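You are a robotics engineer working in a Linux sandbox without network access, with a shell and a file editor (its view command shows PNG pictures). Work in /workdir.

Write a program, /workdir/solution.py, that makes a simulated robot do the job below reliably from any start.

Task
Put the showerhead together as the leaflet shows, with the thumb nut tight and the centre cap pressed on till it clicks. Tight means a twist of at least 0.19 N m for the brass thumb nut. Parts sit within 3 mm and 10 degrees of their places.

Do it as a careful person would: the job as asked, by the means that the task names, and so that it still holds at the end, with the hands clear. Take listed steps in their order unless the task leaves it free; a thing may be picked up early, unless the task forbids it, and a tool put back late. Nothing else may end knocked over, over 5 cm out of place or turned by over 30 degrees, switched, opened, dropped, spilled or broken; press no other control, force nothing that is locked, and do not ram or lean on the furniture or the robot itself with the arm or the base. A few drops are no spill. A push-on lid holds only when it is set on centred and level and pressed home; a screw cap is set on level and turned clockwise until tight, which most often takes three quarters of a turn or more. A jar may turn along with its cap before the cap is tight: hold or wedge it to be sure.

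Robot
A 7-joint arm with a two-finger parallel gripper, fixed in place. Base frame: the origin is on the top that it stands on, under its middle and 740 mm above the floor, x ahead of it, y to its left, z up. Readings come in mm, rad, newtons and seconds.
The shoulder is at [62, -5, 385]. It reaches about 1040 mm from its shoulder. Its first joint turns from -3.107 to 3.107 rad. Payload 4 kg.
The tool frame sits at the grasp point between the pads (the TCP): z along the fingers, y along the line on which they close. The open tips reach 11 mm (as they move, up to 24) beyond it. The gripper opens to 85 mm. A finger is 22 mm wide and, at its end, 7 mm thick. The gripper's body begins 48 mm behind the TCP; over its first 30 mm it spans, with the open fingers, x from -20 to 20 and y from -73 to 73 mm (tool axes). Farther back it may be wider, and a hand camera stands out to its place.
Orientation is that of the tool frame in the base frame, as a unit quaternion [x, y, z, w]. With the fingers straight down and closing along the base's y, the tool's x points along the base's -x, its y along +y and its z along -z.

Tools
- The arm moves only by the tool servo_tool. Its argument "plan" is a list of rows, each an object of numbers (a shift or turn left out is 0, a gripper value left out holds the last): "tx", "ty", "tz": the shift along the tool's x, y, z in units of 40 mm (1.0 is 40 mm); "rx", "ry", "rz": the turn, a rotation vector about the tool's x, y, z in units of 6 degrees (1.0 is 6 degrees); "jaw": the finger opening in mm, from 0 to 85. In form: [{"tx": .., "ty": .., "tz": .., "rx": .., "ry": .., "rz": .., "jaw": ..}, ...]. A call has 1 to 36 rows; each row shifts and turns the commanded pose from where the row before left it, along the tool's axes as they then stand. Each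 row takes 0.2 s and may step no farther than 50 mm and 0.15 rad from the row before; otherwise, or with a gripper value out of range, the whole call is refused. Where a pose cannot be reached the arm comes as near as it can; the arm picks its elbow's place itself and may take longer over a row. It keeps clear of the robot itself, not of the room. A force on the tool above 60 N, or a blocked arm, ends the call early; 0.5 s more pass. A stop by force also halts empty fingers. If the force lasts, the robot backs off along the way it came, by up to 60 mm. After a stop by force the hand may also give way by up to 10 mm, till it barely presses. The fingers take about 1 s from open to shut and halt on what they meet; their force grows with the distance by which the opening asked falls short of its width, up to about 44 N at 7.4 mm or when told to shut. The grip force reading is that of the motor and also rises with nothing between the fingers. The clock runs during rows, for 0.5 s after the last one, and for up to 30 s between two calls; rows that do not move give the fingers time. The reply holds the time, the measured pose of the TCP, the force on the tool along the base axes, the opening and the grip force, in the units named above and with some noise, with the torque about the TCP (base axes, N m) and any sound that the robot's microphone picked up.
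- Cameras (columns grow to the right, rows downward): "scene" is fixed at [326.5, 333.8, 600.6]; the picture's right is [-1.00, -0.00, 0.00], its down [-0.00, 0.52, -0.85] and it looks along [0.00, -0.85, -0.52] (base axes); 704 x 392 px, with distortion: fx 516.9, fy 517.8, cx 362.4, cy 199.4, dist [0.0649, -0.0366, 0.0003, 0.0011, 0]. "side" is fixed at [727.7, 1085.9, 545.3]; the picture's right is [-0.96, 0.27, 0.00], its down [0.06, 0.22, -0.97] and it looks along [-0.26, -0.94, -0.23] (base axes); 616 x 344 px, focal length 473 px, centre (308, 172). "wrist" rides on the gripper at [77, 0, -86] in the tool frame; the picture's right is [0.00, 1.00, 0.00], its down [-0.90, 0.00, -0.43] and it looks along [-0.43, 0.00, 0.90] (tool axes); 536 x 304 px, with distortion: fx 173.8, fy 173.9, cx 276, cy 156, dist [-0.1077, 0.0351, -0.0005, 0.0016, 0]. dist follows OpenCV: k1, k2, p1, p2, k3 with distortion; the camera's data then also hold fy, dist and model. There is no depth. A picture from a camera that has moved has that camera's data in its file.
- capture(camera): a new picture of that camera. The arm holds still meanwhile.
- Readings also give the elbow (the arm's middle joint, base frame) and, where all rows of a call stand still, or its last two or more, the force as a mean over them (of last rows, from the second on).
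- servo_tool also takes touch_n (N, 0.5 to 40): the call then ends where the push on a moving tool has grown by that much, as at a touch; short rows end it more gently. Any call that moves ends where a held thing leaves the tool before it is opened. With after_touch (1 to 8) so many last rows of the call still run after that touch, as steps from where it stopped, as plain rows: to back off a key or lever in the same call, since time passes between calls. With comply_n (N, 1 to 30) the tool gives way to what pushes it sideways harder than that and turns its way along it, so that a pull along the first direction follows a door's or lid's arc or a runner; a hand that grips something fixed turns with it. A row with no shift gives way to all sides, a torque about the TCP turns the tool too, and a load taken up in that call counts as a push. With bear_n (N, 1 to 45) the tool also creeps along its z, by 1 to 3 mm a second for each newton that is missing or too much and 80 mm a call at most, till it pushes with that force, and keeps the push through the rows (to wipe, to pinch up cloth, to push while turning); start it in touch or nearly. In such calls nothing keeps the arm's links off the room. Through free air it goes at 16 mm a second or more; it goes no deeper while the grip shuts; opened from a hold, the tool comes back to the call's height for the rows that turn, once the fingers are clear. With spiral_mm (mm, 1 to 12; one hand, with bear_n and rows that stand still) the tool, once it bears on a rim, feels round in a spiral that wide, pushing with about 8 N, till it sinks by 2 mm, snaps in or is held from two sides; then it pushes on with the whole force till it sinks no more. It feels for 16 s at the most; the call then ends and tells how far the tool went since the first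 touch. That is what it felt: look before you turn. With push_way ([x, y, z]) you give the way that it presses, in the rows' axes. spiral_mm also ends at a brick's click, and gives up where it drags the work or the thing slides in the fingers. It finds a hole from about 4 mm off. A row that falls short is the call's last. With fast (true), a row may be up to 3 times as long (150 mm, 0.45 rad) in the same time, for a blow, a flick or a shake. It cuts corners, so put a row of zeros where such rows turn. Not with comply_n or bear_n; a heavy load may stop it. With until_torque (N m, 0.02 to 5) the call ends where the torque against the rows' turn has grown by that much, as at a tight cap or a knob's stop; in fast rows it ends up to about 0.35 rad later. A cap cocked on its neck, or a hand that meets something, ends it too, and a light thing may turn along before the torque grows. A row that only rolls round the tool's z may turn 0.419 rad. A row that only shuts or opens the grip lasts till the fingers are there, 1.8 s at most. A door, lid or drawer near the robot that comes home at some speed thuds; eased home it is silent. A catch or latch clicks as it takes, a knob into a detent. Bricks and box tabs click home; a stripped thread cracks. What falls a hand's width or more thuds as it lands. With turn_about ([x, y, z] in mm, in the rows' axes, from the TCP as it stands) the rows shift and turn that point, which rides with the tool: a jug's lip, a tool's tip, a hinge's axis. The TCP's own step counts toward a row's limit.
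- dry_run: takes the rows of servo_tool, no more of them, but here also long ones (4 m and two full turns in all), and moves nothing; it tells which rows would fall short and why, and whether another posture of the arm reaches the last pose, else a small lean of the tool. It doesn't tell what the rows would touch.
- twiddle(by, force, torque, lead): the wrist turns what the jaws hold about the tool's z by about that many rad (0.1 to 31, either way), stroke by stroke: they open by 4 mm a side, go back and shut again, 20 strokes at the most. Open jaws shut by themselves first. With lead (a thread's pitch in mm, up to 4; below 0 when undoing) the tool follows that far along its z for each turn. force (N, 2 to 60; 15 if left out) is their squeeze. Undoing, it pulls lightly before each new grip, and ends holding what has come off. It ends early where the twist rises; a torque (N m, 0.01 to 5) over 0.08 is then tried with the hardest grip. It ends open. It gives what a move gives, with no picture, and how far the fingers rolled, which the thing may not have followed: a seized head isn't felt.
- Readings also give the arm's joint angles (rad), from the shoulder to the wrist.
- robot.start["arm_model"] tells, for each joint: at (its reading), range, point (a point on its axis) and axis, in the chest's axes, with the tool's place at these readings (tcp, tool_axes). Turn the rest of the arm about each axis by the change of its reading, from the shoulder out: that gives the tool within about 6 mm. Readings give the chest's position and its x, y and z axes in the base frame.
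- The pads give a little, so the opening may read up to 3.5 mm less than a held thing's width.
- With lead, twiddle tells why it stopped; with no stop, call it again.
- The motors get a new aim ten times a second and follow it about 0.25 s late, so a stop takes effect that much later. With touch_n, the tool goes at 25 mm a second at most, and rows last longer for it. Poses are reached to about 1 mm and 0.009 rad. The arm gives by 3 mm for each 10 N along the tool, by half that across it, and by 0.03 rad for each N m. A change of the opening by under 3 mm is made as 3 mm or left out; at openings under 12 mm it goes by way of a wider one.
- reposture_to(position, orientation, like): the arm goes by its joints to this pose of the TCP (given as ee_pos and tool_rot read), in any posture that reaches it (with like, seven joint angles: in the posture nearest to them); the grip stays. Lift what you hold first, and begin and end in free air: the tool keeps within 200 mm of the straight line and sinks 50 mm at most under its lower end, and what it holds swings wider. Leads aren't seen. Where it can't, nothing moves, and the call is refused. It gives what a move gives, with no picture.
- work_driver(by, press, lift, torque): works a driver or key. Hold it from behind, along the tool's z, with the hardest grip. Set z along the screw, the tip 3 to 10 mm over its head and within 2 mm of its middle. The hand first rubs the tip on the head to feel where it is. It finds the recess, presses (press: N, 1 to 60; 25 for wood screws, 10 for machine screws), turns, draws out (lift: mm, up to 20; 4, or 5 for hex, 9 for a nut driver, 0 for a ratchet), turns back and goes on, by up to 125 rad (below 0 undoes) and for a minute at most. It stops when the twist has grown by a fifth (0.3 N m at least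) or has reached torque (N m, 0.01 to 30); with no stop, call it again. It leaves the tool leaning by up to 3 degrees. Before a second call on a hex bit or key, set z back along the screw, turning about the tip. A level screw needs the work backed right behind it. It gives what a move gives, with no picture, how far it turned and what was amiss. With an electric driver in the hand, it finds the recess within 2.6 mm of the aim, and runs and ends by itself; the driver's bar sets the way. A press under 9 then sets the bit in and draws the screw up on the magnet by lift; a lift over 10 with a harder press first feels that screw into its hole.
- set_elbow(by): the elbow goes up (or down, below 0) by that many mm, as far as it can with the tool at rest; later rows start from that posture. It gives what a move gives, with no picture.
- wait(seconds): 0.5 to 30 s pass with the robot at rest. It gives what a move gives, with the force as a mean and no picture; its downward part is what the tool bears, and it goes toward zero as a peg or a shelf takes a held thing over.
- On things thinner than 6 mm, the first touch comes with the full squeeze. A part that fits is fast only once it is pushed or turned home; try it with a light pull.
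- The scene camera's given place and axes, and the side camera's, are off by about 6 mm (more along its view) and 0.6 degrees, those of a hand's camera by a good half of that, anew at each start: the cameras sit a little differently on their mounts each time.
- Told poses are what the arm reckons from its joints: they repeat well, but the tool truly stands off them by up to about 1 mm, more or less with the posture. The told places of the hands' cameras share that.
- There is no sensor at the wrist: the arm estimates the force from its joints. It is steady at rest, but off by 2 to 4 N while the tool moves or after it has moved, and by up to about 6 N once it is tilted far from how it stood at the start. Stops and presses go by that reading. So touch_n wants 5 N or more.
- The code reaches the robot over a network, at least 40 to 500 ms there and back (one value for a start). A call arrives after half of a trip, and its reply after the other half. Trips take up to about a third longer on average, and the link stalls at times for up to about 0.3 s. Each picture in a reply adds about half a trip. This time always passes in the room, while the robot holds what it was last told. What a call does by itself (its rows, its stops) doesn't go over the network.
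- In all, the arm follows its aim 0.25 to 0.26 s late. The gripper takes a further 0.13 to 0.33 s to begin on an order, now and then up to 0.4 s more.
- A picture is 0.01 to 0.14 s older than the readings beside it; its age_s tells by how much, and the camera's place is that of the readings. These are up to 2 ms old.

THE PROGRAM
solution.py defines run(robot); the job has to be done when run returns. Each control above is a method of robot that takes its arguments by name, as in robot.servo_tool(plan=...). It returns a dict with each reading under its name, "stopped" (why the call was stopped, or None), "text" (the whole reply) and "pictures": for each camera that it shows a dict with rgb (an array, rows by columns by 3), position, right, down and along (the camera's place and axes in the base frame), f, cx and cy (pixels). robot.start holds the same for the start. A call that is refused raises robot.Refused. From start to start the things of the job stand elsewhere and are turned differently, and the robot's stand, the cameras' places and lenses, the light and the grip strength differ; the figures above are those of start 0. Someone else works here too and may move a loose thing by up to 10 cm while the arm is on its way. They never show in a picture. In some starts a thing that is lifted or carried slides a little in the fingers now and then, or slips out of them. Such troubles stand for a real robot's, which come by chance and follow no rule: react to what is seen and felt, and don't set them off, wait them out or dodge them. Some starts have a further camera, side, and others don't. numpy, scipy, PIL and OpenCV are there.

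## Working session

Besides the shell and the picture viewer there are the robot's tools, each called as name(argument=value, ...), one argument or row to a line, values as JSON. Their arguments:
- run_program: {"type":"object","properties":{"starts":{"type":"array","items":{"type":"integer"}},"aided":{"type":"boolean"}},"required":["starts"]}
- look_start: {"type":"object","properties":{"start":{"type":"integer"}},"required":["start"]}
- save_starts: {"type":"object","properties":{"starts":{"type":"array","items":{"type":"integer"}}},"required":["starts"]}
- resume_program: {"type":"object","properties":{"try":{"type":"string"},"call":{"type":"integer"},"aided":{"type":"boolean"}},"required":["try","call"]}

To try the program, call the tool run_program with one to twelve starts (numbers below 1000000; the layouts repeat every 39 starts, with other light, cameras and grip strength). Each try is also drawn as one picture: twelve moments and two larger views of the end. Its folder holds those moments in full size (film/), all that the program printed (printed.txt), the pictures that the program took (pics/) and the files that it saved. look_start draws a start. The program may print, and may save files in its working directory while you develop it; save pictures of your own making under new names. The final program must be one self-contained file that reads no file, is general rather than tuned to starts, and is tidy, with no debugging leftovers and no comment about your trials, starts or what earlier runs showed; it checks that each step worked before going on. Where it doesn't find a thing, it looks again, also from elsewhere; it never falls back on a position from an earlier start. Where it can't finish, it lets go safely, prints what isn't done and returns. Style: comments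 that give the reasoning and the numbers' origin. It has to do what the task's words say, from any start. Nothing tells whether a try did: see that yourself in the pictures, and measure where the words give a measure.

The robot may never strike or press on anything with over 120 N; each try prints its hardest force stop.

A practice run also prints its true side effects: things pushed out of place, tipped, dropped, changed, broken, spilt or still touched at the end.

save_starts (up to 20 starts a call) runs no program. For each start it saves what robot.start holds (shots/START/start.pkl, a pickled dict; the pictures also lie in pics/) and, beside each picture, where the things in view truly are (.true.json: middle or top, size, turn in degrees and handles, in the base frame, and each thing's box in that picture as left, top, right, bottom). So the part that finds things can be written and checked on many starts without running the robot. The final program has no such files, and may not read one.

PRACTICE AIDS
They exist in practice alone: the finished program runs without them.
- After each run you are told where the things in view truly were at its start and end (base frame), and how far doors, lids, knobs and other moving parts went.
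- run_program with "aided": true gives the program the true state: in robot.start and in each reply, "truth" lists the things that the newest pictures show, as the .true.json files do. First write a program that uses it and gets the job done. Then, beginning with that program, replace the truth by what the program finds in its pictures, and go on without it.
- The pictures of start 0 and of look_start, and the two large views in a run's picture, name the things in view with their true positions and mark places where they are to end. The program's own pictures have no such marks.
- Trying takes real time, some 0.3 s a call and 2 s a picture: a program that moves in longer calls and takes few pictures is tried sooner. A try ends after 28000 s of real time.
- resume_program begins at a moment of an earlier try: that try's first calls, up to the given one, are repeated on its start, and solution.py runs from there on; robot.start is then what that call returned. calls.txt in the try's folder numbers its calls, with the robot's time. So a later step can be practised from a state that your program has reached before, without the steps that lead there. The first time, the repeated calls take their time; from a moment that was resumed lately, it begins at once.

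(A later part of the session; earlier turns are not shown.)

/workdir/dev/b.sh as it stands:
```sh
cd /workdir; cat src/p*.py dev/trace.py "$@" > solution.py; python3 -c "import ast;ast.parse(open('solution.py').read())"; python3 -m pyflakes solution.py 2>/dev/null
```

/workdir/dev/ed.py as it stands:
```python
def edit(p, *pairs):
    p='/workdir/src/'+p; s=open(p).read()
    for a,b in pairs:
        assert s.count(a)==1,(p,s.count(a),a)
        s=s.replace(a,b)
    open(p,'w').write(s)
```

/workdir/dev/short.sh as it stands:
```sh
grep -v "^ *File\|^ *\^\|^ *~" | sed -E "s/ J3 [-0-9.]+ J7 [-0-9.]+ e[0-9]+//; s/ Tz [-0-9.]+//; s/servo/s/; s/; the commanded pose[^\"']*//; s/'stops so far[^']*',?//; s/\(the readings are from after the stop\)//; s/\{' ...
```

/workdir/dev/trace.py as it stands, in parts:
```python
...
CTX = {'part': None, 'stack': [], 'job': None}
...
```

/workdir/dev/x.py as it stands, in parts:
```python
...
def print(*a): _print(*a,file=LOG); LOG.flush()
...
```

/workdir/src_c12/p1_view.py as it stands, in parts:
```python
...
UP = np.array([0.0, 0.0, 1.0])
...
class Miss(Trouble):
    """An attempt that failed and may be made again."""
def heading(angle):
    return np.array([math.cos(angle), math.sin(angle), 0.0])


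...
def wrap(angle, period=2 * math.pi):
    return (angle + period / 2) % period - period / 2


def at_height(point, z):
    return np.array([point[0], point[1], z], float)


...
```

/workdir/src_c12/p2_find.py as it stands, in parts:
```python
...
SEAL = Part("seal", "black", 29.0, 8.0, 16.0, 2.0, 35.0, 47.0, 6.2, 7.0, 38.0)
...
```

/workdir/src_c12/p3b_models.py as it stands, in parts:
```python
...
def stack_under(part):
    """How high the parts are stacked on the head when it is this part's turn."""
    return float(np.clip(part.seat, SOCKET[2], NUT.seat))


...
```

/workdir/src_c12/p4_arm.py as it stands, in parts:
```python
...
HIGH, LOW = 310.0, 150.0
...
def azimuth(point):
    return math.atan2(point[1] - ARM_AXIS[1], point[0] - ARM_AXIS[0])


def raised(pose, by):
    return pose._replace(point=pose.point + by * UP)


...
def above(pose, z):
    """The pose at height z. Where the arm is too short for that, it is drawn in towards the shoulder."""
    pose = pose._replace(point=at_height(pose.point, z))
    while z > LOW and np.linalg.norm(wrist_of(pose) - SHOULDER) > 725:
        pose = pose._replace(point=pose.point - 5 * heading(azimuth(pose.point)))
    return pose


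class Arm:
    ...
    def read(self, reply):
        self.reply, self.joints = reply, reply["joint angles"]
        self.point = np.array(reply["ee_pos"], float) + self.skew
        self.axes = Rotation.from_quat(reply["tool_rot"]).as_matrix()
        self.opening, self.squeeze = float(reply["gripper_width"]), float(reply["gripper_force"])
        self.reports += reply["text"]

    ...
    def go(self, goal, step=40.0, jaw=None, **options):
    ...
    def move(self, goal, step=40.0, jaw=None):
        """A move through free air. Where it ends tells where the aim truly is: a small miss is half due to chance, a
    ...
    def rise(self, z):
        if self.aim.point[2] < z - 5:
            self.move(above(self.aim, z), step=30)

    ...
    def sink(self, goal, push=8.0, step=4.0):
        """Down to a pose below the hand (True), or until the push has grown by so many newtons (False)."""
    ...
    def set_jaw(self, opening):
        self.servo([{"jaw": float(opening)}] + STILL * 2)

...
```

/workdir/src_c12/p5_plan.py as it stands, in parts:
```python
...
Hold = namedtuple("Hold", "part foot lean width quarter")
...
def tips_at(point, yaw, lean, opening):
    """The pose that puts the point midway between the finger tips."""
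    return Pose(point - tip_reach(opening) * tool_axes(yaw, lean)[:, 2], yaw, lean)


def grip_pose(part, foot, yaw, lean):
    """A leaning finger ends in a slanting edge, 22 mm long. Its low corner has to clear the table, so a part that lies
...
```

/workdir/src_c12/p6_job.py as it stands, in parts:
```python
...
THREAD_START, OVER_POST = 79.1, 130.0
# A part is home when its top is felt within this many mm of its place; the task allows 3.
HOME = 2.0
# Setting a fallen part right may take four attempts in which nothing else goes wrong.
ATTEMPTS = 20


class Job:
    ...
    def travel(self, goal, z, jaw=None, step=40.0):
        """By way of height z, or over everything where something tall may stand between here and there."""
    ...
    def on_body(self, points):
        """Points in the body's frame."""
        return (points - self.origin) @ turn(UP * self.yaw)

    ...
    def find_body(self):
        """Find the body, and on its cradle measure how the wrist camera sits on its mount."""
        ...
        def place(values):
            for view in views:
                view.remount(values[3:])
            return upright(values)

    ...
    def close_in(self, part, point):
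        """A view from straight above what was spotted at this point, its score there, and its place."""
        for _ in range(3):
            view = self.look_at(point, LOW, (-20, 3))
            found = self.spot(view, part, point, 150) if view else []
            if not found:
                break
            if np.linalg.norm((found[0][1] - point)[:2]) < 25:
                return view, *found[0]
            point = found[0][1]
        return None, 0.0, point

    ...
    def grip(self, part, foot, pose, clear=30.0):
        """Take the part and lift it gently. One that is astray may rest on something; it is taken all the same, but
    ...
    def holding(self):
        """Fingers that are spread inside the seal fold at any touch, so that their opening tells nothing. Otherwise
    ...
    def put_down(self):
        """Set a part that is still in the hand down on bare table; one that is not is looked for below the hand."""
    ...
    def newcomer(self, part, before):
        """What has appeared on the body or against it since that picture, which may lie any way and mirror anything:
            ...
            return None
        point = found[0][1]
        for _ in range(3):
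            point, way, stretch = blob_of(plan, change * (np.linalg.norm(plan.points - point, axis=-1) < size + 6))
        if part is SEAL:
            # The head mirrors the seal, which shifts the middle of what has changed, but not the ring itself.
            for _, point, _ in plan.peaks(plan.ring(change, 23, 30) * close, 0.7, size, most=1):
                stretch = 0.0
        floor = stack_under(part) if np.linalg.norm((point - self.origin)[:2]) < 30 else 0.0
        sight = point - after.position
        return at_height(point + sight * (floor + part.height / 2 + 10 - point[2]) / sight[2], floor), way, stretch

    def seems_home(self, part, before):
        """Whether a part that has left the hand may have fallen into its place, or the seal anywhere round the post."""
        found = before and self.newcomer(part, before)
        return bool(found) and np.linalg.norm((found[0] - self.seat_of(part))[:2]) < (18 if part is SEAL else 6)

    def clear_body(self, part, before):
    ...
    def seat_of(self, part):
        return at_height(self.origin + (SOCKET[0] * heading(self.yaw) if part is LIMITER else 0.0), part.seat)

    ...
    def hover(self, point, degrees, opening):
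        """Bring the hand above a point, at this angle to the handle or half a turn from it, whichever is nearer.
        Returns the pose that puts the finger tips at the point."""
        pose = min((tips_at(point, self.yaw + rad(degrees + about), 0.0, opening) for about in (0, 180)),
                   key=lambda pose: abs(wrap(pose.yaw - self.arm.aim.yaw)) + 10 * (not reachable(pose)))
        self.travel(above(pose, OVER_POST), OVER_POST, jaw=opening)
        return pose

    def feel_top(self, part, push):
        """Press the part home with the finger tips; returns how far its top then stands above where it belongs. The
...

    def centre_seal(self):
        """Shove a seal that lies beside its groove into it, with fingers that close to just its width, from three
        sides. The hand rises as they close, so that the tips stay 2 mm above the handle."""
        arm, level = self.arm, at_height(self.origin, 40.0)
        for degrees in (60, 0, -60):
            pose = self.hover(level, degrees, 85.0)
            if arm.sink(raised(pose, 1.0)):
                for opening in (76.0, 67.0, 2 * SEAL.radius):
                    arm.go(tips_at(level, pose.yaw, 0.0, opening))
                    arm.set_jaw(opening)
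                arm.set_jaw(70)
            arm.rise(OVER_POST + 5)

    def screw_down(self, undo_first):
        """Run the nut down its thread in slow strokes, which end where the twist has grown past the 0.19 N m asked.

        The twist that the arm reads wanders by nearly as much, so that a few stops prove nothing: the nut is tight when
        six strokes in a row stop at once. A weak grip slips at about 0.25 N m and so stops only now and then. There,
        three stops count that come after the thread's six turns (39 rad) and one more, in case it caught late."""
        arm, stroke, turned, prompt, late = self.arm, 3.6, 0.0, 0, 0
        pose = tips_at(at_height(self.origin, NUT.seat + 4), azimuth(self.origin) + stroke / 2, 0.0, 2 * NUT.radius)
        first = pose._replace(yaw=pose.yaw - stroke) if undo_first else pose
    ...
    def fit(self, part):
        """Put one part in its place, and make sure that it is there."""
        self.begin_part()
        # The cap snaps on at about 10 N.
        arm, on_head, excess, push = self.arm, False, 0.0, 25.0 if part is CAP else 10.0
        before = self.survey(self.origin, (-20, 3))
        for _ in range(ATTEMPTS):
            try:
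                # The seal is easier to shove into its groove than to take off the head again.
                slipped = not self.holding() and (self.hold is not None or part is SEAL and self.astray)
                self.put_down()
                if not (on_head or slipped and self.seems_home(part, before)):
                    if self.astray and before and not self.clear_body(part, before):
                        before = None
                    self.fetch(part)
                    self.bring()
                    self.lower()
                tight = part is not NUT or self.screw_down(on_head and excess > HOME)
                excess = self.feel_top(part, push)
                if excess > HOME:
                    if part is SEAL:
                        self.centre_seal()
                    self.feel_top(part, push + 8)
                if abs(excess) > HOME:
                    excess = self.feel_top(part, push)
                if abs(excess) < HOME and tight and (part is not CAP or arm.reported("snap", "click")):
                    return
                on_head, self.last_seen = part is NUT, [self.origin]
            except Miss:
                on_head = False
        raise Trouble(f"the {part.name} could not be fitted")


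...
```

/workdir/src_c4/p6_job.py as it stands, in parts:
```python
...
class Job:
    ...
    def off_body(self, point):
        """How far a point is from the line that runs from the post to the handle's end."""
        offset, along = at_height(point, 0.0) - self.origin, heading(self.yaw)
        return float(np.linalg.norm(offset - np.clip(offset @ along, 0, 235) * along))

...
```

```bash
cd /workdir; python3 - <<'E'
exec(open('dev/ed.py').read())
src=open('src/p6_job.py').read()
a=src.index('    def centre_seal(self):'); b=src.index('    def screw_down')
edit('p6_job.py',(src[a:b],'''    def centre_seal(self, before):
        """Shove a seal that has fallen round the post into its groove, from three sides, with the edges of the fingers.

        Its far side may hang over the rim of the head, so the fingers begin there, and stroke it up onto the head. They
        end 2 mm above the handle, and 40 mm from the post, which is where they touch a seal that is home."""
        arm, offset = self.arm, self.off_seat(SEAL, before)
        if abs(offset) > ROUND_POST:
            raise Miss("the seal is not round the post")
        for angle in np.angle(offset) + np.radians([0, 120, -120]):
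            yaw = azimuth(self.origin) + wrap(angle - azimuth(self.origin), math.pi)
            start, *path = (tips_at(self.origin + radius * heading(angle) + z * UP, yaw, 0.0, 14.0)
                            for radius, z in ((61, 24), (52, 30), (48, 37), (44, 39), (40, 40)))
            self.travel(above(start, OVER_POST), OVER_POST, jaw=14)
            if not arm.sink(start):
                arm.go(raised(arm.aim, 2.0))
            for pose in path:
                arm.go(raised(pose, max(arm.aim.point[2] - pose.point[2], 0.0)), step=2.0, touch_n=15.0)
            arm.go(start._replace(point=at_height(start.point, arm.aim.point[2])))
        arm.rise(OVER_POST)

'''),
('''    def seems_home(self, part, before):
        """Whether a part that has left the hand may have fallen into its place, or the seal anywhere round the post."""
        found = before and self.newcomer(part, before)
        return bool(found) and np.linalg.norm((found[0] - self.seat_of(part))[:2]) < (18 if part is SEAL else 6)
''','''    def off_seat(self, part, before):
        """Where a part that has left the hand lies, seen from its seat, as x + iy; infinite if not on the body."""
        found = before and self.newcomer(part, before)
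        return complex(*(found[0] - self.seat_of(part))[:2]) if found else math.inf
'''),
('''HOME = 2.0
''','''HOME = 2.0
# The seal's bore leaves it 17 mm of play on the post's foot, and a picture from high up tells its place to 3 mm.
ROUND_POST = 20.0
'''),
('''        for _ in range(ATTEMPTS):
            try:
                # The seal is easier to shove into its groove than to take off the head again.
                slipped = not self.holding() and (self.hold is not None or part is SEAL and self.astray)
                self.put_down()
                if not (on_head or slipped and self.seems_home(part, before)):
''','''        for attempt in range(ATTEMPTS):
            try:
                # What has slipped may have fallen into its place. The seal, which can drop unfelt, is easier to shove
                # there than to take off the head, so that is left to every fourth attempt.
                slipped = not self.holding() and (self.hold is not None or part is SEAL and self.astray and attempt % 4)
                self.put_down()
                if not (on_head or slipped and abs(self.off_seat(part, before)) < (ROUND_POST if part is SEAL else 6)):
'''),
('''                if excess > HOME:
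                    if part is SEAL:
                        self.centre_seal()
                    self.feel_top(part, push + 8)
                if abs(excess) > HOME:
                    excess = self.feel_top(part, push)
''','''                if abs(excess) > HOME:
                    # Pressed harder where the seal is missing, the tips would wedge in its groove.
                    if part is SEAL:
                        self.centre_seal(before)
                    elif excess > 0:
                        self.feel_top(part, push + 8)
                    excess = self.feel_top(part, push)
'''))
E
awk 'length>120' src/*.py
cat > dev/x_s4.py <<'E'

# ---------------- practice: the seal drops round the post, again and again
def _run(robot):
    robot.start['pictures'] = {c: robot.r.capture(camera=c)['pictures'][c] for c in ('scene', 'wrist')}
    job = Job(robot); CTX['job'] = job; CTX['part'] = SEAL; arm = job.arm; job.arm.rise(LOW); job.find_body()
    rng = np.random.default_rng(SEED)
    before = job.survey(job.origin, (-20, 3))
    bring, fetch, survey = job.bring, job.fetch, job.survey
    state = {}
    def truth():
        arm.rise(OVER_POST)
        for c in ('scene', 'wrist'):
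            t = [x for x in robot.r.capture(camera=c).get('truth') or [] if 'seal' in x['name']]
            if t: return f"{job.on_body(np.array(t[0]['centre'])).round()} tilt {t[0]['tilt']}"
    def my_survey(*a):
        if state.pop('survey', 0): return before
        return survey(*a)
    def my_fetch(part):
        if state.pop('fetch', 0):
            pose = grip_pose(SEAL, job.seat_of(SEAL) + 2.6 * UP, job.yaw + math.pi * (abs(wrap(job.yaw - azimuth(job.origin))) > 1.57), 0.0)
            job.travel(above(pose, OVER_POST), OVER_POST, jaw=24); job.grip(SEAL, job.seat_of(SEAL), pose, clear=60); arm.rise(OVER_POST)
        else: fetch(part)
    def my_bring():
        bring()
        if state.pop('drop', 0):
            r, a = rng.uniform(*RANGE), rng.uniform(0, 6.28)
            home = arm.aim
            arm.move(home._replace(point=home.point + r * heading(a) + rng.uniform(0, 10) * UP)); arm.set_jaw(24); arm.set_jaw(38); arm.move(home)
            print(f'dropped at {r:.0f} {math.degrees(wrap(a - job.yaw)):.0f}:', truth(), end=' ')
    job.bring, job.fetch, job.survey = my_bring, my_fetch, my_survey
    for k in range(ROUNDS):
        state.update(survey=1, fetch=k > 0, drop=1); n = robot.n
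        try: job.fit(SEAL); print('->', robot.n - n, 'calls', truth())
        except Trouble as e: print('TROUBLE', e, truth()); break
    job.put_down()
SEED, ROUNDS, RANGE = 1, 14, (6, 22)
E
sh dev/b.sh dev/x_s4.py
```

```text
(no output)
```

resume_program(
  try="runs/080_start250",
  call=41,
  aided=true,
)

```text
start 250: the program ran to its end; ended at 816 s after 482 calls; force stops 0; side effects: none; picture: runs/089_start250/film.png
truly, at the start (base frame, mm): green flow limiter middle [470.0, -485.0, 10.0], turned -84.0 degrees; black seal middle [250.0, -551.0, 20.0], turned 140.0 degrees; orange rotor middle [431.0, -525.0, 5.0], turned -139.0 degrees; white spray chamber middle [158.0, -283.0, 11.0], turned -164.0 degrees; blue nozzle mat middle [310.0, -601.0, 25.0], turned 160.0 degrees; chrome face plate middle [370.0, -650.0, 22.0], turned 125.0 degrees; brass thumb nut middle [62.0, -290.0, 5.0], turned -121.0 degrees; white centre cap middle [239.0, -199.0, 7.0], turned 177.0 degrees; oak peg board middle [310.0, -601.0, 13.0], turned 140.0 degrees; leaflet middle [51.0, -635.0, 133.0], turned 139.0 degrees
truly, at the end (base frame, mm): green flow limiter middle [233.0, -392.0, 41.0], turned 158.0 degrees; black seal middle [247.0, -389.0, 39.0], turned 0.0 degrees; orange rotor middle [431.0, -525.0, 5.0], turned -139.0 degrees; white spray chamber middle [158.0, -283.0, 11.0], turned -164.0 degrees; blue nozzle mat middle [310.0, -601.0, 25.0], turned 160.0 degrees; chrome face plate middle [370.0, -650.0, 22.0], turned 125.0 degrees; brass thumb nut middle [62.0, -290.0, 5.0], turned -121.0 degrees; white centre cap middle [239.0, -199.0, 7.0], turned 177.0 degrees; oak peg board middle [310.0, -601.0, 13.0], turned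 140.0 degrees; leaflet middle [51.0, -635.0, 133.0], turned 139.0 degrees
dropped at 14 152: [-14.   4.  44.] tilt 24 -> 107 calls [-1. -2. 39.] tilt 0
dropped at 21 -78: [-2. -2. 39.] tilt 0 -> 25 calls [-1. -1. 39.] tilt 0
dropped at 19 -43: [-1. -1. 39.] tilt 0 -> 25 calls [-1. -1. 39.] tilt 0
dropped at 6 81: [-1. -1. 39.] tilt 0 -> 25 calls [-2. -2. 39.] tilt 0
dropped at 11 94: [-1. -1. 39.] tilt 0 -> 25 calls [-1. -1. 39.] tilt 0
dropped at 13 -142: [-1. -1. 39.] tilt 0 -> 25 calls [-1. -1. 39.] tilt 0
dropped at 9 -96: [-1. -1. 39.] tilt 0 -> 25 calls [-1. -1. 39.] tilt 0
dropped at 10 -16: [-1. -1. 39.] tilt 0 -> 25 calls [-1. -1. 39.] tilt 0
dropped at 21 71: [-1. -1. 39.] tilt 0 -> 25 calls [-1. -1. 39.] tilt 0
dropped at 10 -132: [-1. -1. 39.] tilt 0 -> 25 calls [-1. -1. 39.] tilt 0
dropped at 14 -148: [-1. -1. 39.] tilt 0 -> 25 calls [-1. -1. 39.] tilt 0
dropped at 18 30: [-1. -1. 39.] tilt 0 -> 25 calls [-0. -1. 39.] tilt 0
dropped at 7 0: [-0. -1. 39.] tilt 0 -> 25 calls [-1. -2. 39.] tilt 0
dropped at 7 41: [-1. -1. 39.] tilt 0 -> 25 calls [-0. -1. 39.] tilt 0
```

```bash
cd /workdir; d=runs/089_start250; awk '/> fit seal/{n++} n==1' $d/log.txt | sed -n '/> lower/,$p' | grep -v "hover\|placing" | sh dev/short.sh 110 | grep -v "^ #.*s[0-9]* \[.*\] w [0-9.]* g [0-9.]* $" | head -70
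python3 - <<'E'
s=open('dev/x_s4.py').read()
a=s.index("            pose = grip_pose(SEAL"); b=s.index("        else: fetch(part)")
s=s[:a]+'''            pose = job.hover(job.origin + 36.2 * UP, 0, 70.0); pose = tips_at(job.origin + 36.2 * UP, pose.yaw, 0.0, 54.0)
            arm.sink(pose); arm.set_jaw(50); arm.go(raised(arm.aim, 20), step=4); arm.go(raised(arm.aim, 45), step=10)
            job.astray = True; arm.reports = ''; state['open'] = 70
            job.hold = Hold(SEAL, np.array([0.0, 0.0, 25.0]), 0.0, 38.0, 0.0)
'''+s[b:]
s=s.replace("arm.set_jaw(24); arm.set_jaw(38); arm.move(home)","arm.set_jaw(state.pop('open', 24)); arm.set_jaw(38); arm.move(home); arm.reports = ''")
s=s.replace("SEED, ROUNDS, RANGE = 1, 14, (6, 22)","SEED, ROUNDS, RANGE = 2, 12, (6, 22)")
open('dev/x_s4.py','w').write(s)
E
sh dev/b.sh dev/x_s4.py
```

```text
 > lower 
 > feel_down [ 246.79 -390.49 35. ] 6.46 
 #37 t120 s19 [ 246.63 -390.52 76.9 ] F [-1.9 -2.5 1.2] w 38.7 g 0.1 T8 ["stopped in row 16: touch's line, as 
 #40 t123 s7 [ 245.23 -391.32 75.5 ] F [-1.8 -1.4 3.1] w 38.7 g 0.4 T8 ["stopped in row 4: touch's line, as fa
 #43 t126 s6 [ 247.33 -390.32 75.4 ] F [-1.9 1.5 5.8] w 35.2 g 2.5 T8 ["stopped in row 3: touch's line, as far
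 #46 t128 s6 [ 246.53 -389.82 74.9 ] F [-1. -0.3 2.5] w 37.8 g 0.0 T8 ["stopped in row 3: touch's line, as far
 > feel_down [ 246.61 -389.5 35. ] 6.46 14.39 
 #49 t131 s6 [ 245.53 -390.02 74.3 ] F [-0.2 -0.3 4.8] w 37.8 g 0.1 T8 ["stopped in row 3: touch's line, as fa
 #52 t134 s6 [ 247.33 -389.62 74.5 ] F [-3.2 -0.5 5.5] w 37.8 g 0.1 T8 ["stopped in row 3: touch's line, as fa
 #55 t137 s6 [ 246.43 -389.52 73.9 ] F [ 0.5 -0.3 2. ] w 37.8 g 0.0 T8 ["stopped in row 4: touch's line, as fa
 #58 t140 s6 [ 246.03 -390.52 73.5 ] F [-1.8 -0.7 2.8] w 37.8 g 0.1 T8 ["stopped in row 3: touch's line, as fa
 #61 t142 s6 [ 243.43 -391.12 73.2 ] F [-1.5 -0.4 3.1] w 37.8 g 0.4 T8 ["stopped in row 4: touch's line, as fa
 #64 t145 s6 [ 248.43 -389.52 73.8 ] F [-2.7 0. 4.8] w 37.8 g 0.2 T8 ["stopped in row 3: touch's line, as far 
 #67 t148 s6 [ 242.63 -390.62 73.4 ] F [-2.1 0. 2.5] w 37.8 g 0.1 T8 ["stopped in row 4: touch's line, as far 
 #70 t151 s6 [ 249.63 -389.22 73.5 ] F [-0.1 -0.8 0.9] w 37.8 g 0.0 T8 ["stopped in row 3: touch's line, as fa
 < feel_down 13.00
 < feel_down 13.00
 ! lower Miss('the seal does not go down to its seat')
 > put_down 
 > set_down [ 410. -400. 0.] 0.89 140.00 
 #73 t161 s35 [ 410.63 -401.42 23.2 ] F [-1.2 -1.7 2. ] w 37.8 g 0.2 T6 ["stopped in row 31: touch's line, as 
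 > release 
 > clear_body seal view 
 > newcomer seal view 
 #81 shot11 wrist truth [ 260. -397. 28.] yaw 155.0 tilt 24
 < newcomer [[ 257.44 -396.48 39. ],0.90,0.00]
 < choose_grip P([ 262.58 -402.61 64.01],-50,0)
 > grip seal [ 257.44 -396.48 39. ] P([ 262.58 -402.61 64.01],-50,0) {'clear': np.float64(65.99326010303166)}
 #85 t180 s14 [ 262.21 -402.93 69.9 ] F [-0.5 -1.8 3.1] w 24.3 g 0.1 T8 ["stopped in row 14: touch's line, as 
 #88 t183 s3 [ 262.61 -402.53 84.4 ] F [-2.1 -1.6 0.8] w 38.1 g 0.1 T25 foot 53.8
 ! grip Miss('the seal sits askew in the fingers')
 > put_down 
 > set_down [ 410. -400. 0.] 0.89 140.00 
 #91 t194 s34 [ 415.21 -394.53 30.7 ] F [-0.9 -0.7 2.7] w 38.4 g 0.3 T6 ["stopped in row 30: touch's line, as 
 > release 
 > newcomer seal view 
 #99 shot12 wrist truth [ 413. -401. 0.] yaw -103.0 tilt 0
 < clear_body True
 > fetch seal 
 > locate seal 
 #101 shot13 wrist truth [ 413. -401. 0.] yaw -103.0 tilt 0
 < spot [[0.72,[ 412.77 -402.49 5.6 ]]]
 > close_in seal [ 412.77 -402.49 5.6 ] 
 #103 shot14 wrist truth [ 413. -401. 0.] yaw -103.0 tilt 0
 < spot [[0.84,[ 412.77 -402.49 5.6 ]]]
 < close_in [view,0.84,[ 412.77 -402.49 5.6 ]]
 < fit_part Fit([ 412.72 -402.27 -0. ],0.99,0.26)
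 < locate [[ 412.72 -402.27 4. ],[0. 0. 1.],[view,view]]
 < choose_grip P([ 412.72 -402.27 25. ],-95,0)
 #106 shot15 wrist truth [ 413. -401. 0.] yaw -103.0 tilt 0
 < fit_part Fit([ 412.51 -402.72 -0.01],0.92,0.20)
 > grip seal [ 412.72 -402.27 -0. ] P([ 412.72 -402.27 25. ],-95,0) 
 #108 t216 s7 [ 413.57 -402.32 24.9 ] F [-1. -2.3 -0.4] w 23.7 g 0.0 T8 
 #110 t220 s3 [ 413.47 -402.12 40.6 ] F [-1.1 0.5 2. ] w 37.1 g 0.1 T25 foot 15.6
 > bring 
 > lower 
 > feel_down [ 246.79 -390.49 35. ] 6.46 
 #114 t229 s18 [ 247.47 -390.92 62.6 ] F [-2. 0.2 5.3] w 36.8 g 0.2 T8 ["stopped in row 18: touch's line, as f
 < feel_down 2.60
 > release 
 > feel_top seal 10.00 
 #120 t240 s20 [ 246.97 -390.02 64.6 ] F [-0.8 -0.2 3.5] w 46.7 g 0.0 T10 ["stopped in row 19: touch's line, a
 #123 t249 s20 [ 246.37 -390.32 64.6 ] F [-2. -1.1 1.4] w 46.7 g 0.4 T10 ["stopped in row 19: touch's line, as
 < feel_top -0.16
```

resume_program(
  try="runs/080_start250",
  call=41,
  aided=true,
)

```text
start 250: the program ran to its end; ended at 1413 s after 776 calls; force stops 0; side effects: none; picture: runs/090_start250/film.png
truly, at the start (base frame, mm): green flow limiter middle [470.0, -485.0, 10.0], turned -84.0 degrees; black seal middle [250.0, -551.0, 20.0], turned 140.0 degrees; orange rotor middle [431.0, -525.0, 5.0], turned -139.0 degrees; white spray chamber middle [158.0, -283.0, 11.0], turned -164.0 degrees; blue nozzle mat middle [310.0, -601.0, 25.0], turned 160.0 degrees; chrome face plate middle [370.0, -650.0, 22.0], turned 125.0 degrees; brass thumb nut middle [62.0, -290.0, 5.0], turned -121.0 degrees; white centre cap middle [239.0, -199.0, 7.0], turned 177.0 degrees; oak peg board middle [310.0, -601.0, 13.0], turned 140.0 degrees; leaflet middle [51.0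, -635.0, 133.0], turned 139.0 degrees
truly, at the end (base frame, mm): green flow limiter middle [233.0, -392.0, 41.0], turned 160.0 degrees; black seal middle [247.0, -388.0, 39.0], turned -85.0 degrees; orange rotor middle [431.0, -525.0, 5.0], turned -139.0 degrees; white spray chamber middle [158.0, -283.0, 11.0], turned -164.0 degrees; blue nozzle mat middle [310.0, -601.0, 25.0], turned 160.0 degrees; chrome face plate middle [370.0, -650.0, 22.0], turned 125.0 degrees; brass thumb nut middle [62.0, -290.0, 5.0], turned -121.0 degrees; white centre cap middle [239.0, -199.0, 7.0], turned 177.0 degrees; oak peg board middle [310.0, -601.0, 13.0], turned 140.0 degrees; leaflet middle [51.0, -635.0, 133.0], turned 139.0 degrees
dropped at 10 -83: [  5. -16.  41.] tilt 15 -> 63 calls [-1. -2. 39.] tilt 0
dropped at 7 26: [-1. -2. 42.] tilt 5 -> 24 calls [-1. -2. 39.] tilt 0
dropped at 9 -170: [  2. -10.  42.] tilt 9 -> 64 calls [-1. -1. 39.] tilt 0
dropped at 17 12: [-16.  -6.  43.] tilt 24 -> 107 calls [-1. -1. 39.] tilt 0
dropped at 13 51: [-0. -1. 42.] tilt 5 -> 24 calls [-2. -1. 39.] tilt 0
dropped at 16 158: [ 1.  0. 42.] tilt 6 -> 180 calls [-2. -2. 39.] tilt 0
dropped at 12 -123: [-2. -0. 42.] tilt 5 -> 27 calls [-2. -1. 39.] tilt 0
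dropped at 14 130: [ 3. 12. 41.] tilt 15 -> 60 calls [-2. -1. 39.] tilt 0
dropped at 11 142: [-2. -1. 39.] tilt 0 -> 24 calls [-1. -1. 39.] tilt 0
dropped at 17 -152: [-1. -1. 39.] tilt 0 -> 24 calls [-1. -1. 39.] tilt 0
dropped at 9 128: [-14.  -9.  44.] tilt 25 -> 76 calls [-2. -1. 39.] tilt 0
dropped at 20 42: [  5. -16.  41.] tilt 16 -> 57 calls [-1. -2. 39.] tilt 0
```

```bash
cd /workdir; d=runs/090_start250; awk '/> fit seal/{n++} n==6' $d/log.txt | sed -n '/> lower/,$p' | grep -v "hover\|placing" | sh dev/short.sh 100 | grep -v "^ #.*s[0-9]* \[.*\] w [0-9.]* g [0-9.]* \(T15 \)\?$" | grep -v "spot\|close_in\|fit_part\|choose\|> release\|> put_down" | sed 's/\["stopped in row/[/; s/touch.s line.*//' | head -90
```

```text
 > lower 
 > feel_down [ 246.74 -390.56 35. ] 6.46 
 #313 t613 s20 [ 247.33 -390.64 70.9 ] F [-1.7 0.3 2.7] w 38.1 g 0.1 T8 [ 18: touch's
 #316 t616 s5 [ 245.13 -390.94 70.9 ] F [-2.6 -0.4 2.4] w 38.1 g 0.2 T8 [ 3: touch's 
 #319 t618 s5 [ 247.43 -389.94 70.9 ] F [-1.4 -1.4 3.6] w 38.1 g 0.2 T8 [ 3: touch's 
 #322 t621 s5 [ 246.33 -389.44 70.6 ] F [-0.3 -2.2 1.8] w 38.1 g 0.0 T8 [ 3: touch's 
 #325 t624 s5 [ 247.03 -391.64 70.8 ] F [-2.4 -1.8 2.9] w 38.1 g 0.3 T8 [ 3: touch's 
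 #328 t626 s5 [ 244.23 -390.64 70.8 ] F [-1.1 -2.6 1.9] w 38.1 g 0.2 T8 [ 3: touch's 
 #331 t629 s5 [ 249.03 -389.94 70.8 ] F [-1.3 -2.2 1.6] w 38.1 g 0.1 T8 [ 3: touch's 
 #334 t632 s5 [ 243.03 -391.44 70.6 ] F [-1. 1.7 2.3] w 38.1 g 0.8 T8 [ 3: touch's li
 #337 t635 s5 [ 249.93 -389.44 71. ] F [-1.1 0.2 2.6] w 38.1 g 0.0 T8 [ 3: touch's li
 < feel_down 11.00
 ! lower Miss('the seal does not go down to its seat')
 > set_down [ 380. -400. 0.] 1.11 140.00 
 #340 t646 s35 [ 380.03 -399.74 22.7 ] F [-1.3 -1.1 2.2] w 38.1 g 0.0 T6 [ 32: touch'
 > clear_body seal view 
 > newcomer seal view 
 #348 shot19 wrist truth [ 246. -391. 34.] yaw 73.0 tilt 6
 < newcomer [[ 244.87 -392.41 39. ],-0.25,0.00]
 > grip seal [ 244.87 -392.41 39. ] P([ 244.87 -392.41 64.01],0,0) {'clear': np.float64(65.993260103
 #352 t665 s14 [ 244.83 -392.65 64.3 ] F [-1.5 0.3 3.5] w 24.0 g 0.0 T8 
 #354 t667 s3 [ 245.43 -392.85 79.2 ] F [-1. -1.3 0.5] w 38.4 g 0.1 T25 foot 54.0
 > set_down [ 380. -400. 0.] 1.11 140.00 
 #357 t678 s35 [ 380.13 -399.55 25. ] F [ 0.1 -0.3 1.5] w 38.1 g 0.0 T6 [ 31: touch's
 > newcomer seal view 
 #365 shot20 wrist truth [ 379. -397. 0.] yaw 137.0 tilt 0
 < newcomer [[ 367.86 -399.31 0. ],-1.19,0.19]
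 > grip seal [ 367.86 -399.31 0. ] P([ 367.86 -399.31 25.01],-130,0) {'clear': np.float64(104.993260
 #369 t699 s21 [ 368.03 -399.86 32. ] F [-0.8 -1.4 3. ] w 24.0 g 0.1 T8 [ 21: touch's
 #372 t702 s3 [ 367.33 -399.36 47. ] F [-1. -1.3 1.2] w 37.8 g 0.0 T25 foot 15.5
 ! grip Miss('the seal sits askew in the fingers')
 > set_down [ 380. -400. 0.] 1.11 140.00 
 #375 t717 s34 [ 380.53 -400.16 30.9 ] F [-0.7 -2.2 2.3] w 37.8 g 0.1 T6 [ 31: touch'
 > newcomer seal view 
 #383 shot21 wrist truth [ 379. -398. 0.] yaw 137.0 tilt 0
 < newcomer [[ 368.51 -400.25 0. ],-1.08,0.17]
 > grip seal [ 368.51 -400.25 0. ] P([ 368.51 -400.25 25.01],-80,0) {'clear': np.float64(104.9932601
 #387 t737 s22 [ 368.43 -399.96 32.2 ] F [-1.5 -1.2 3.1] w 24.0 g 0.1 T8 [ 22: touch'
 #390 t741 s3 [ 368.03 -400.66 47. ] F [-0.7 -2.2 0.8] w 38.1 g 0.0 T25 foot 15.8
 ! grip Miss('the seal sits askew in the fingers')
 > set_down [ 380. -400. 0.] 1.11 140.00 
 #393 t754 s34 [ 379.83 -400.46 30.9 ] F [-2.3 -0.7 2.9] w 38.1 g 0.1 T6 [ 30: touch'
 > newcomer seal view 
 #401 shot22 wrist truth [ 380. -398. 0.] yaw 137.0 tilt 0
 < newcomer [[ 369.76 -399.82 0. ],-1.16,0.16]
 > grip seal [ 369.76 -399.82 0. ] P([ 369.76 -399.82 25.01],0,0) {'clear': np.float64(104.993260103
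 #405 t775 s21 [ 369.72 -399.96 32. ] F [-1.5 -0.6 2.8] w 24.0 g 0.0 T8 [ 21: touch's
 #408 t778 s3 [ 369.02 -399.66 46.9 ] F [-1.1 -0.3 1.2] w 38.1 g 0.0 T25 foot 15.2
 ! grip Miss('the seal sits askew in the fingers')
 > set_down [ 380. -400. 0.] 1.11 140.00 
 #411 t789 s34 [ 379.22 -399.76 30.9 ] F [ 0.1 -2.4 2.2] w 38.1 g 0.1 T6 [ 30: touch'
 > newcomer seal view 
 #419 shot23 wrist truth [ 380. -398. 0.] yaw 137.0 tilt 0
 < newcomer [[ 367.71 -399.6 0. ],-1.27,0.18]
 > grip seal [ 367.71 -399.6 0. ] P([ 367.71 -399.6 25.01],-40,0) {'clear': np.float64(104.993260103
 #423 t810 s22 [ 368.52 -399.85 32.1 ] F [-0.6 -1.7 2.8] w 24.0 g 0.0 T8 [ 22: touch'
 #426 t814 s3 [ 367.52 -400.25 46.5 ] F [-1.7 -1.8 0.3] w 38.1 g 0.1 T25 foot 15.1
 ! grip Miss('the seal sits askew in the fingers')
 > set_down [ 380. -400. 0.] 1.11 140.00 
 #429 t825 s34 [ 380.92 -400.25 30.9 ] F [-1.9 -1. 3.4] w 37.8 g 0.0 T6 [ 31: touch's
 > newcomer seal view 
 #437 shot24 wrist truth [ 379. -398. 0.] yaw 139.0 tilt 0
 < newcomer [[ 369.36 -398.97 0. ],-1.10,0.14]
 > grip seal [ 369.36 -398.97 0. ] P([ 369.36 -398.97 25.01],-130,0) {'clear': np.float64(104.993260
 #441 t846 s21 [ 369.62 -398.65 32. ] F [-0.5 -0.7 4.1] w 23.7 g 0.3 T8 [ 21: touch's
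 #444 t850 s3 [ 369.42 -398.45 46.5 ] F [-0.5 -1. 0.6] w 37.8 g 0.0 T25 foot 14.5
 ! grip Miss('the seal sits askew in the fingers')
 > set_down [ 380. -400. 0.] 1.11 140.00 
 #447 t864 s34 [ 380.42 -399.85 30.8 ] F [ 0.3 -1.3 3.1] w 37.8 g 0.5 T6 [ 30: touch'
 < clear_body False
 > fetch seal 
 > locate seal 
 #453 t872 set_e0 [ 380.42 -400.15 150.2 ] F [-1.8 -1.1 1.7] w 25.6 g 0.1 {'by': 200.0} ['out of rea
 #456 shot25 wrist truth [ 379. -398. 0.] yaw 139.0 tilt 0
 #458 shot26 wrist truth [ 379. -398. 0.] yaw 139.0 tilt 0
 < locate [[ 377.91 -399.55 4. ],[0. 0. 1.],[view,view]]
 #461 shot27 wrist truth [ 379. -398. 0.] yaw 139.0 tilt 0
 > grip seal [ 377.91 -399.55 -0. ] P([ 377.91 -399.55 25. ],-85,0) 
 #463 t885 s7 [ 377.7 -399.56 25.1 ] F [-1.4 -0.5 2.4] w 23.7 g 0.0 T8 
 #465 t893 s4 [ 377.9 -399.36 40.1 ] F [-0.8 -0.8 0.8] w 37.1 g 0.0 T25 foot 15.0
 > bring 
 > lower 
 > feel_down [ 246.74 -390.56 35. ] 6.46 
 #469 t902 s18 [ 246.8 -390.46 62. ] F [-0.9 -1.3 3. ] w 37.8 g 0.1 T8 [ 18: touch's 
 < feel_down 1.90
 > feel_top seal 10.00 
 #475 t913 s20 [ 247.6 -390.26 64.3 ] F [-0.1 1.2 2.9] w 47.7 g 0.1 T10 [ 19: touch's
 #478 t922 s20 [ 246.5 -391.36 64.9 ] F [-2.6 -2.2 4. ] w 46.1 g 1.5 T10 [ 20: touch'
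 < feel_top -0.29
```

```bash
cd /workdir; python3 - <<'E'
exec(open('dev/ed.py').read())
edit('p6_job.py',
('''        floor = stack_under(part) if''','''        if off_body(self.on_body(point)) > part.radius + 12:
            return None
        floor = stack_under(part) if'''),
('''                slipped = not self.holding() and (self.hold is not None or part is SEAL and self.astray and attempt % 4)
''','''                slipped = self.astray and attempt % 4 if part is SEAL else self.hold and not self.holding()
'''),
('''    try:
        job.put_down()
        job.arm.rise(HIGH)
    except (Trouble, robot.Refused) as trouble:
        print(f"The hand could not be withdrawn: {trouble}.")
''','''    for _ in range(3):
        with suppress(Trouble, robot.Refused):
            job.put_down()
            job.arm.rise(HIGH)
            return
    print("The hand could not be withdrawn.")
'''))
E
awk 'length>120' src/*.py; sh dev/b.sh
```

```text
(no output)
```

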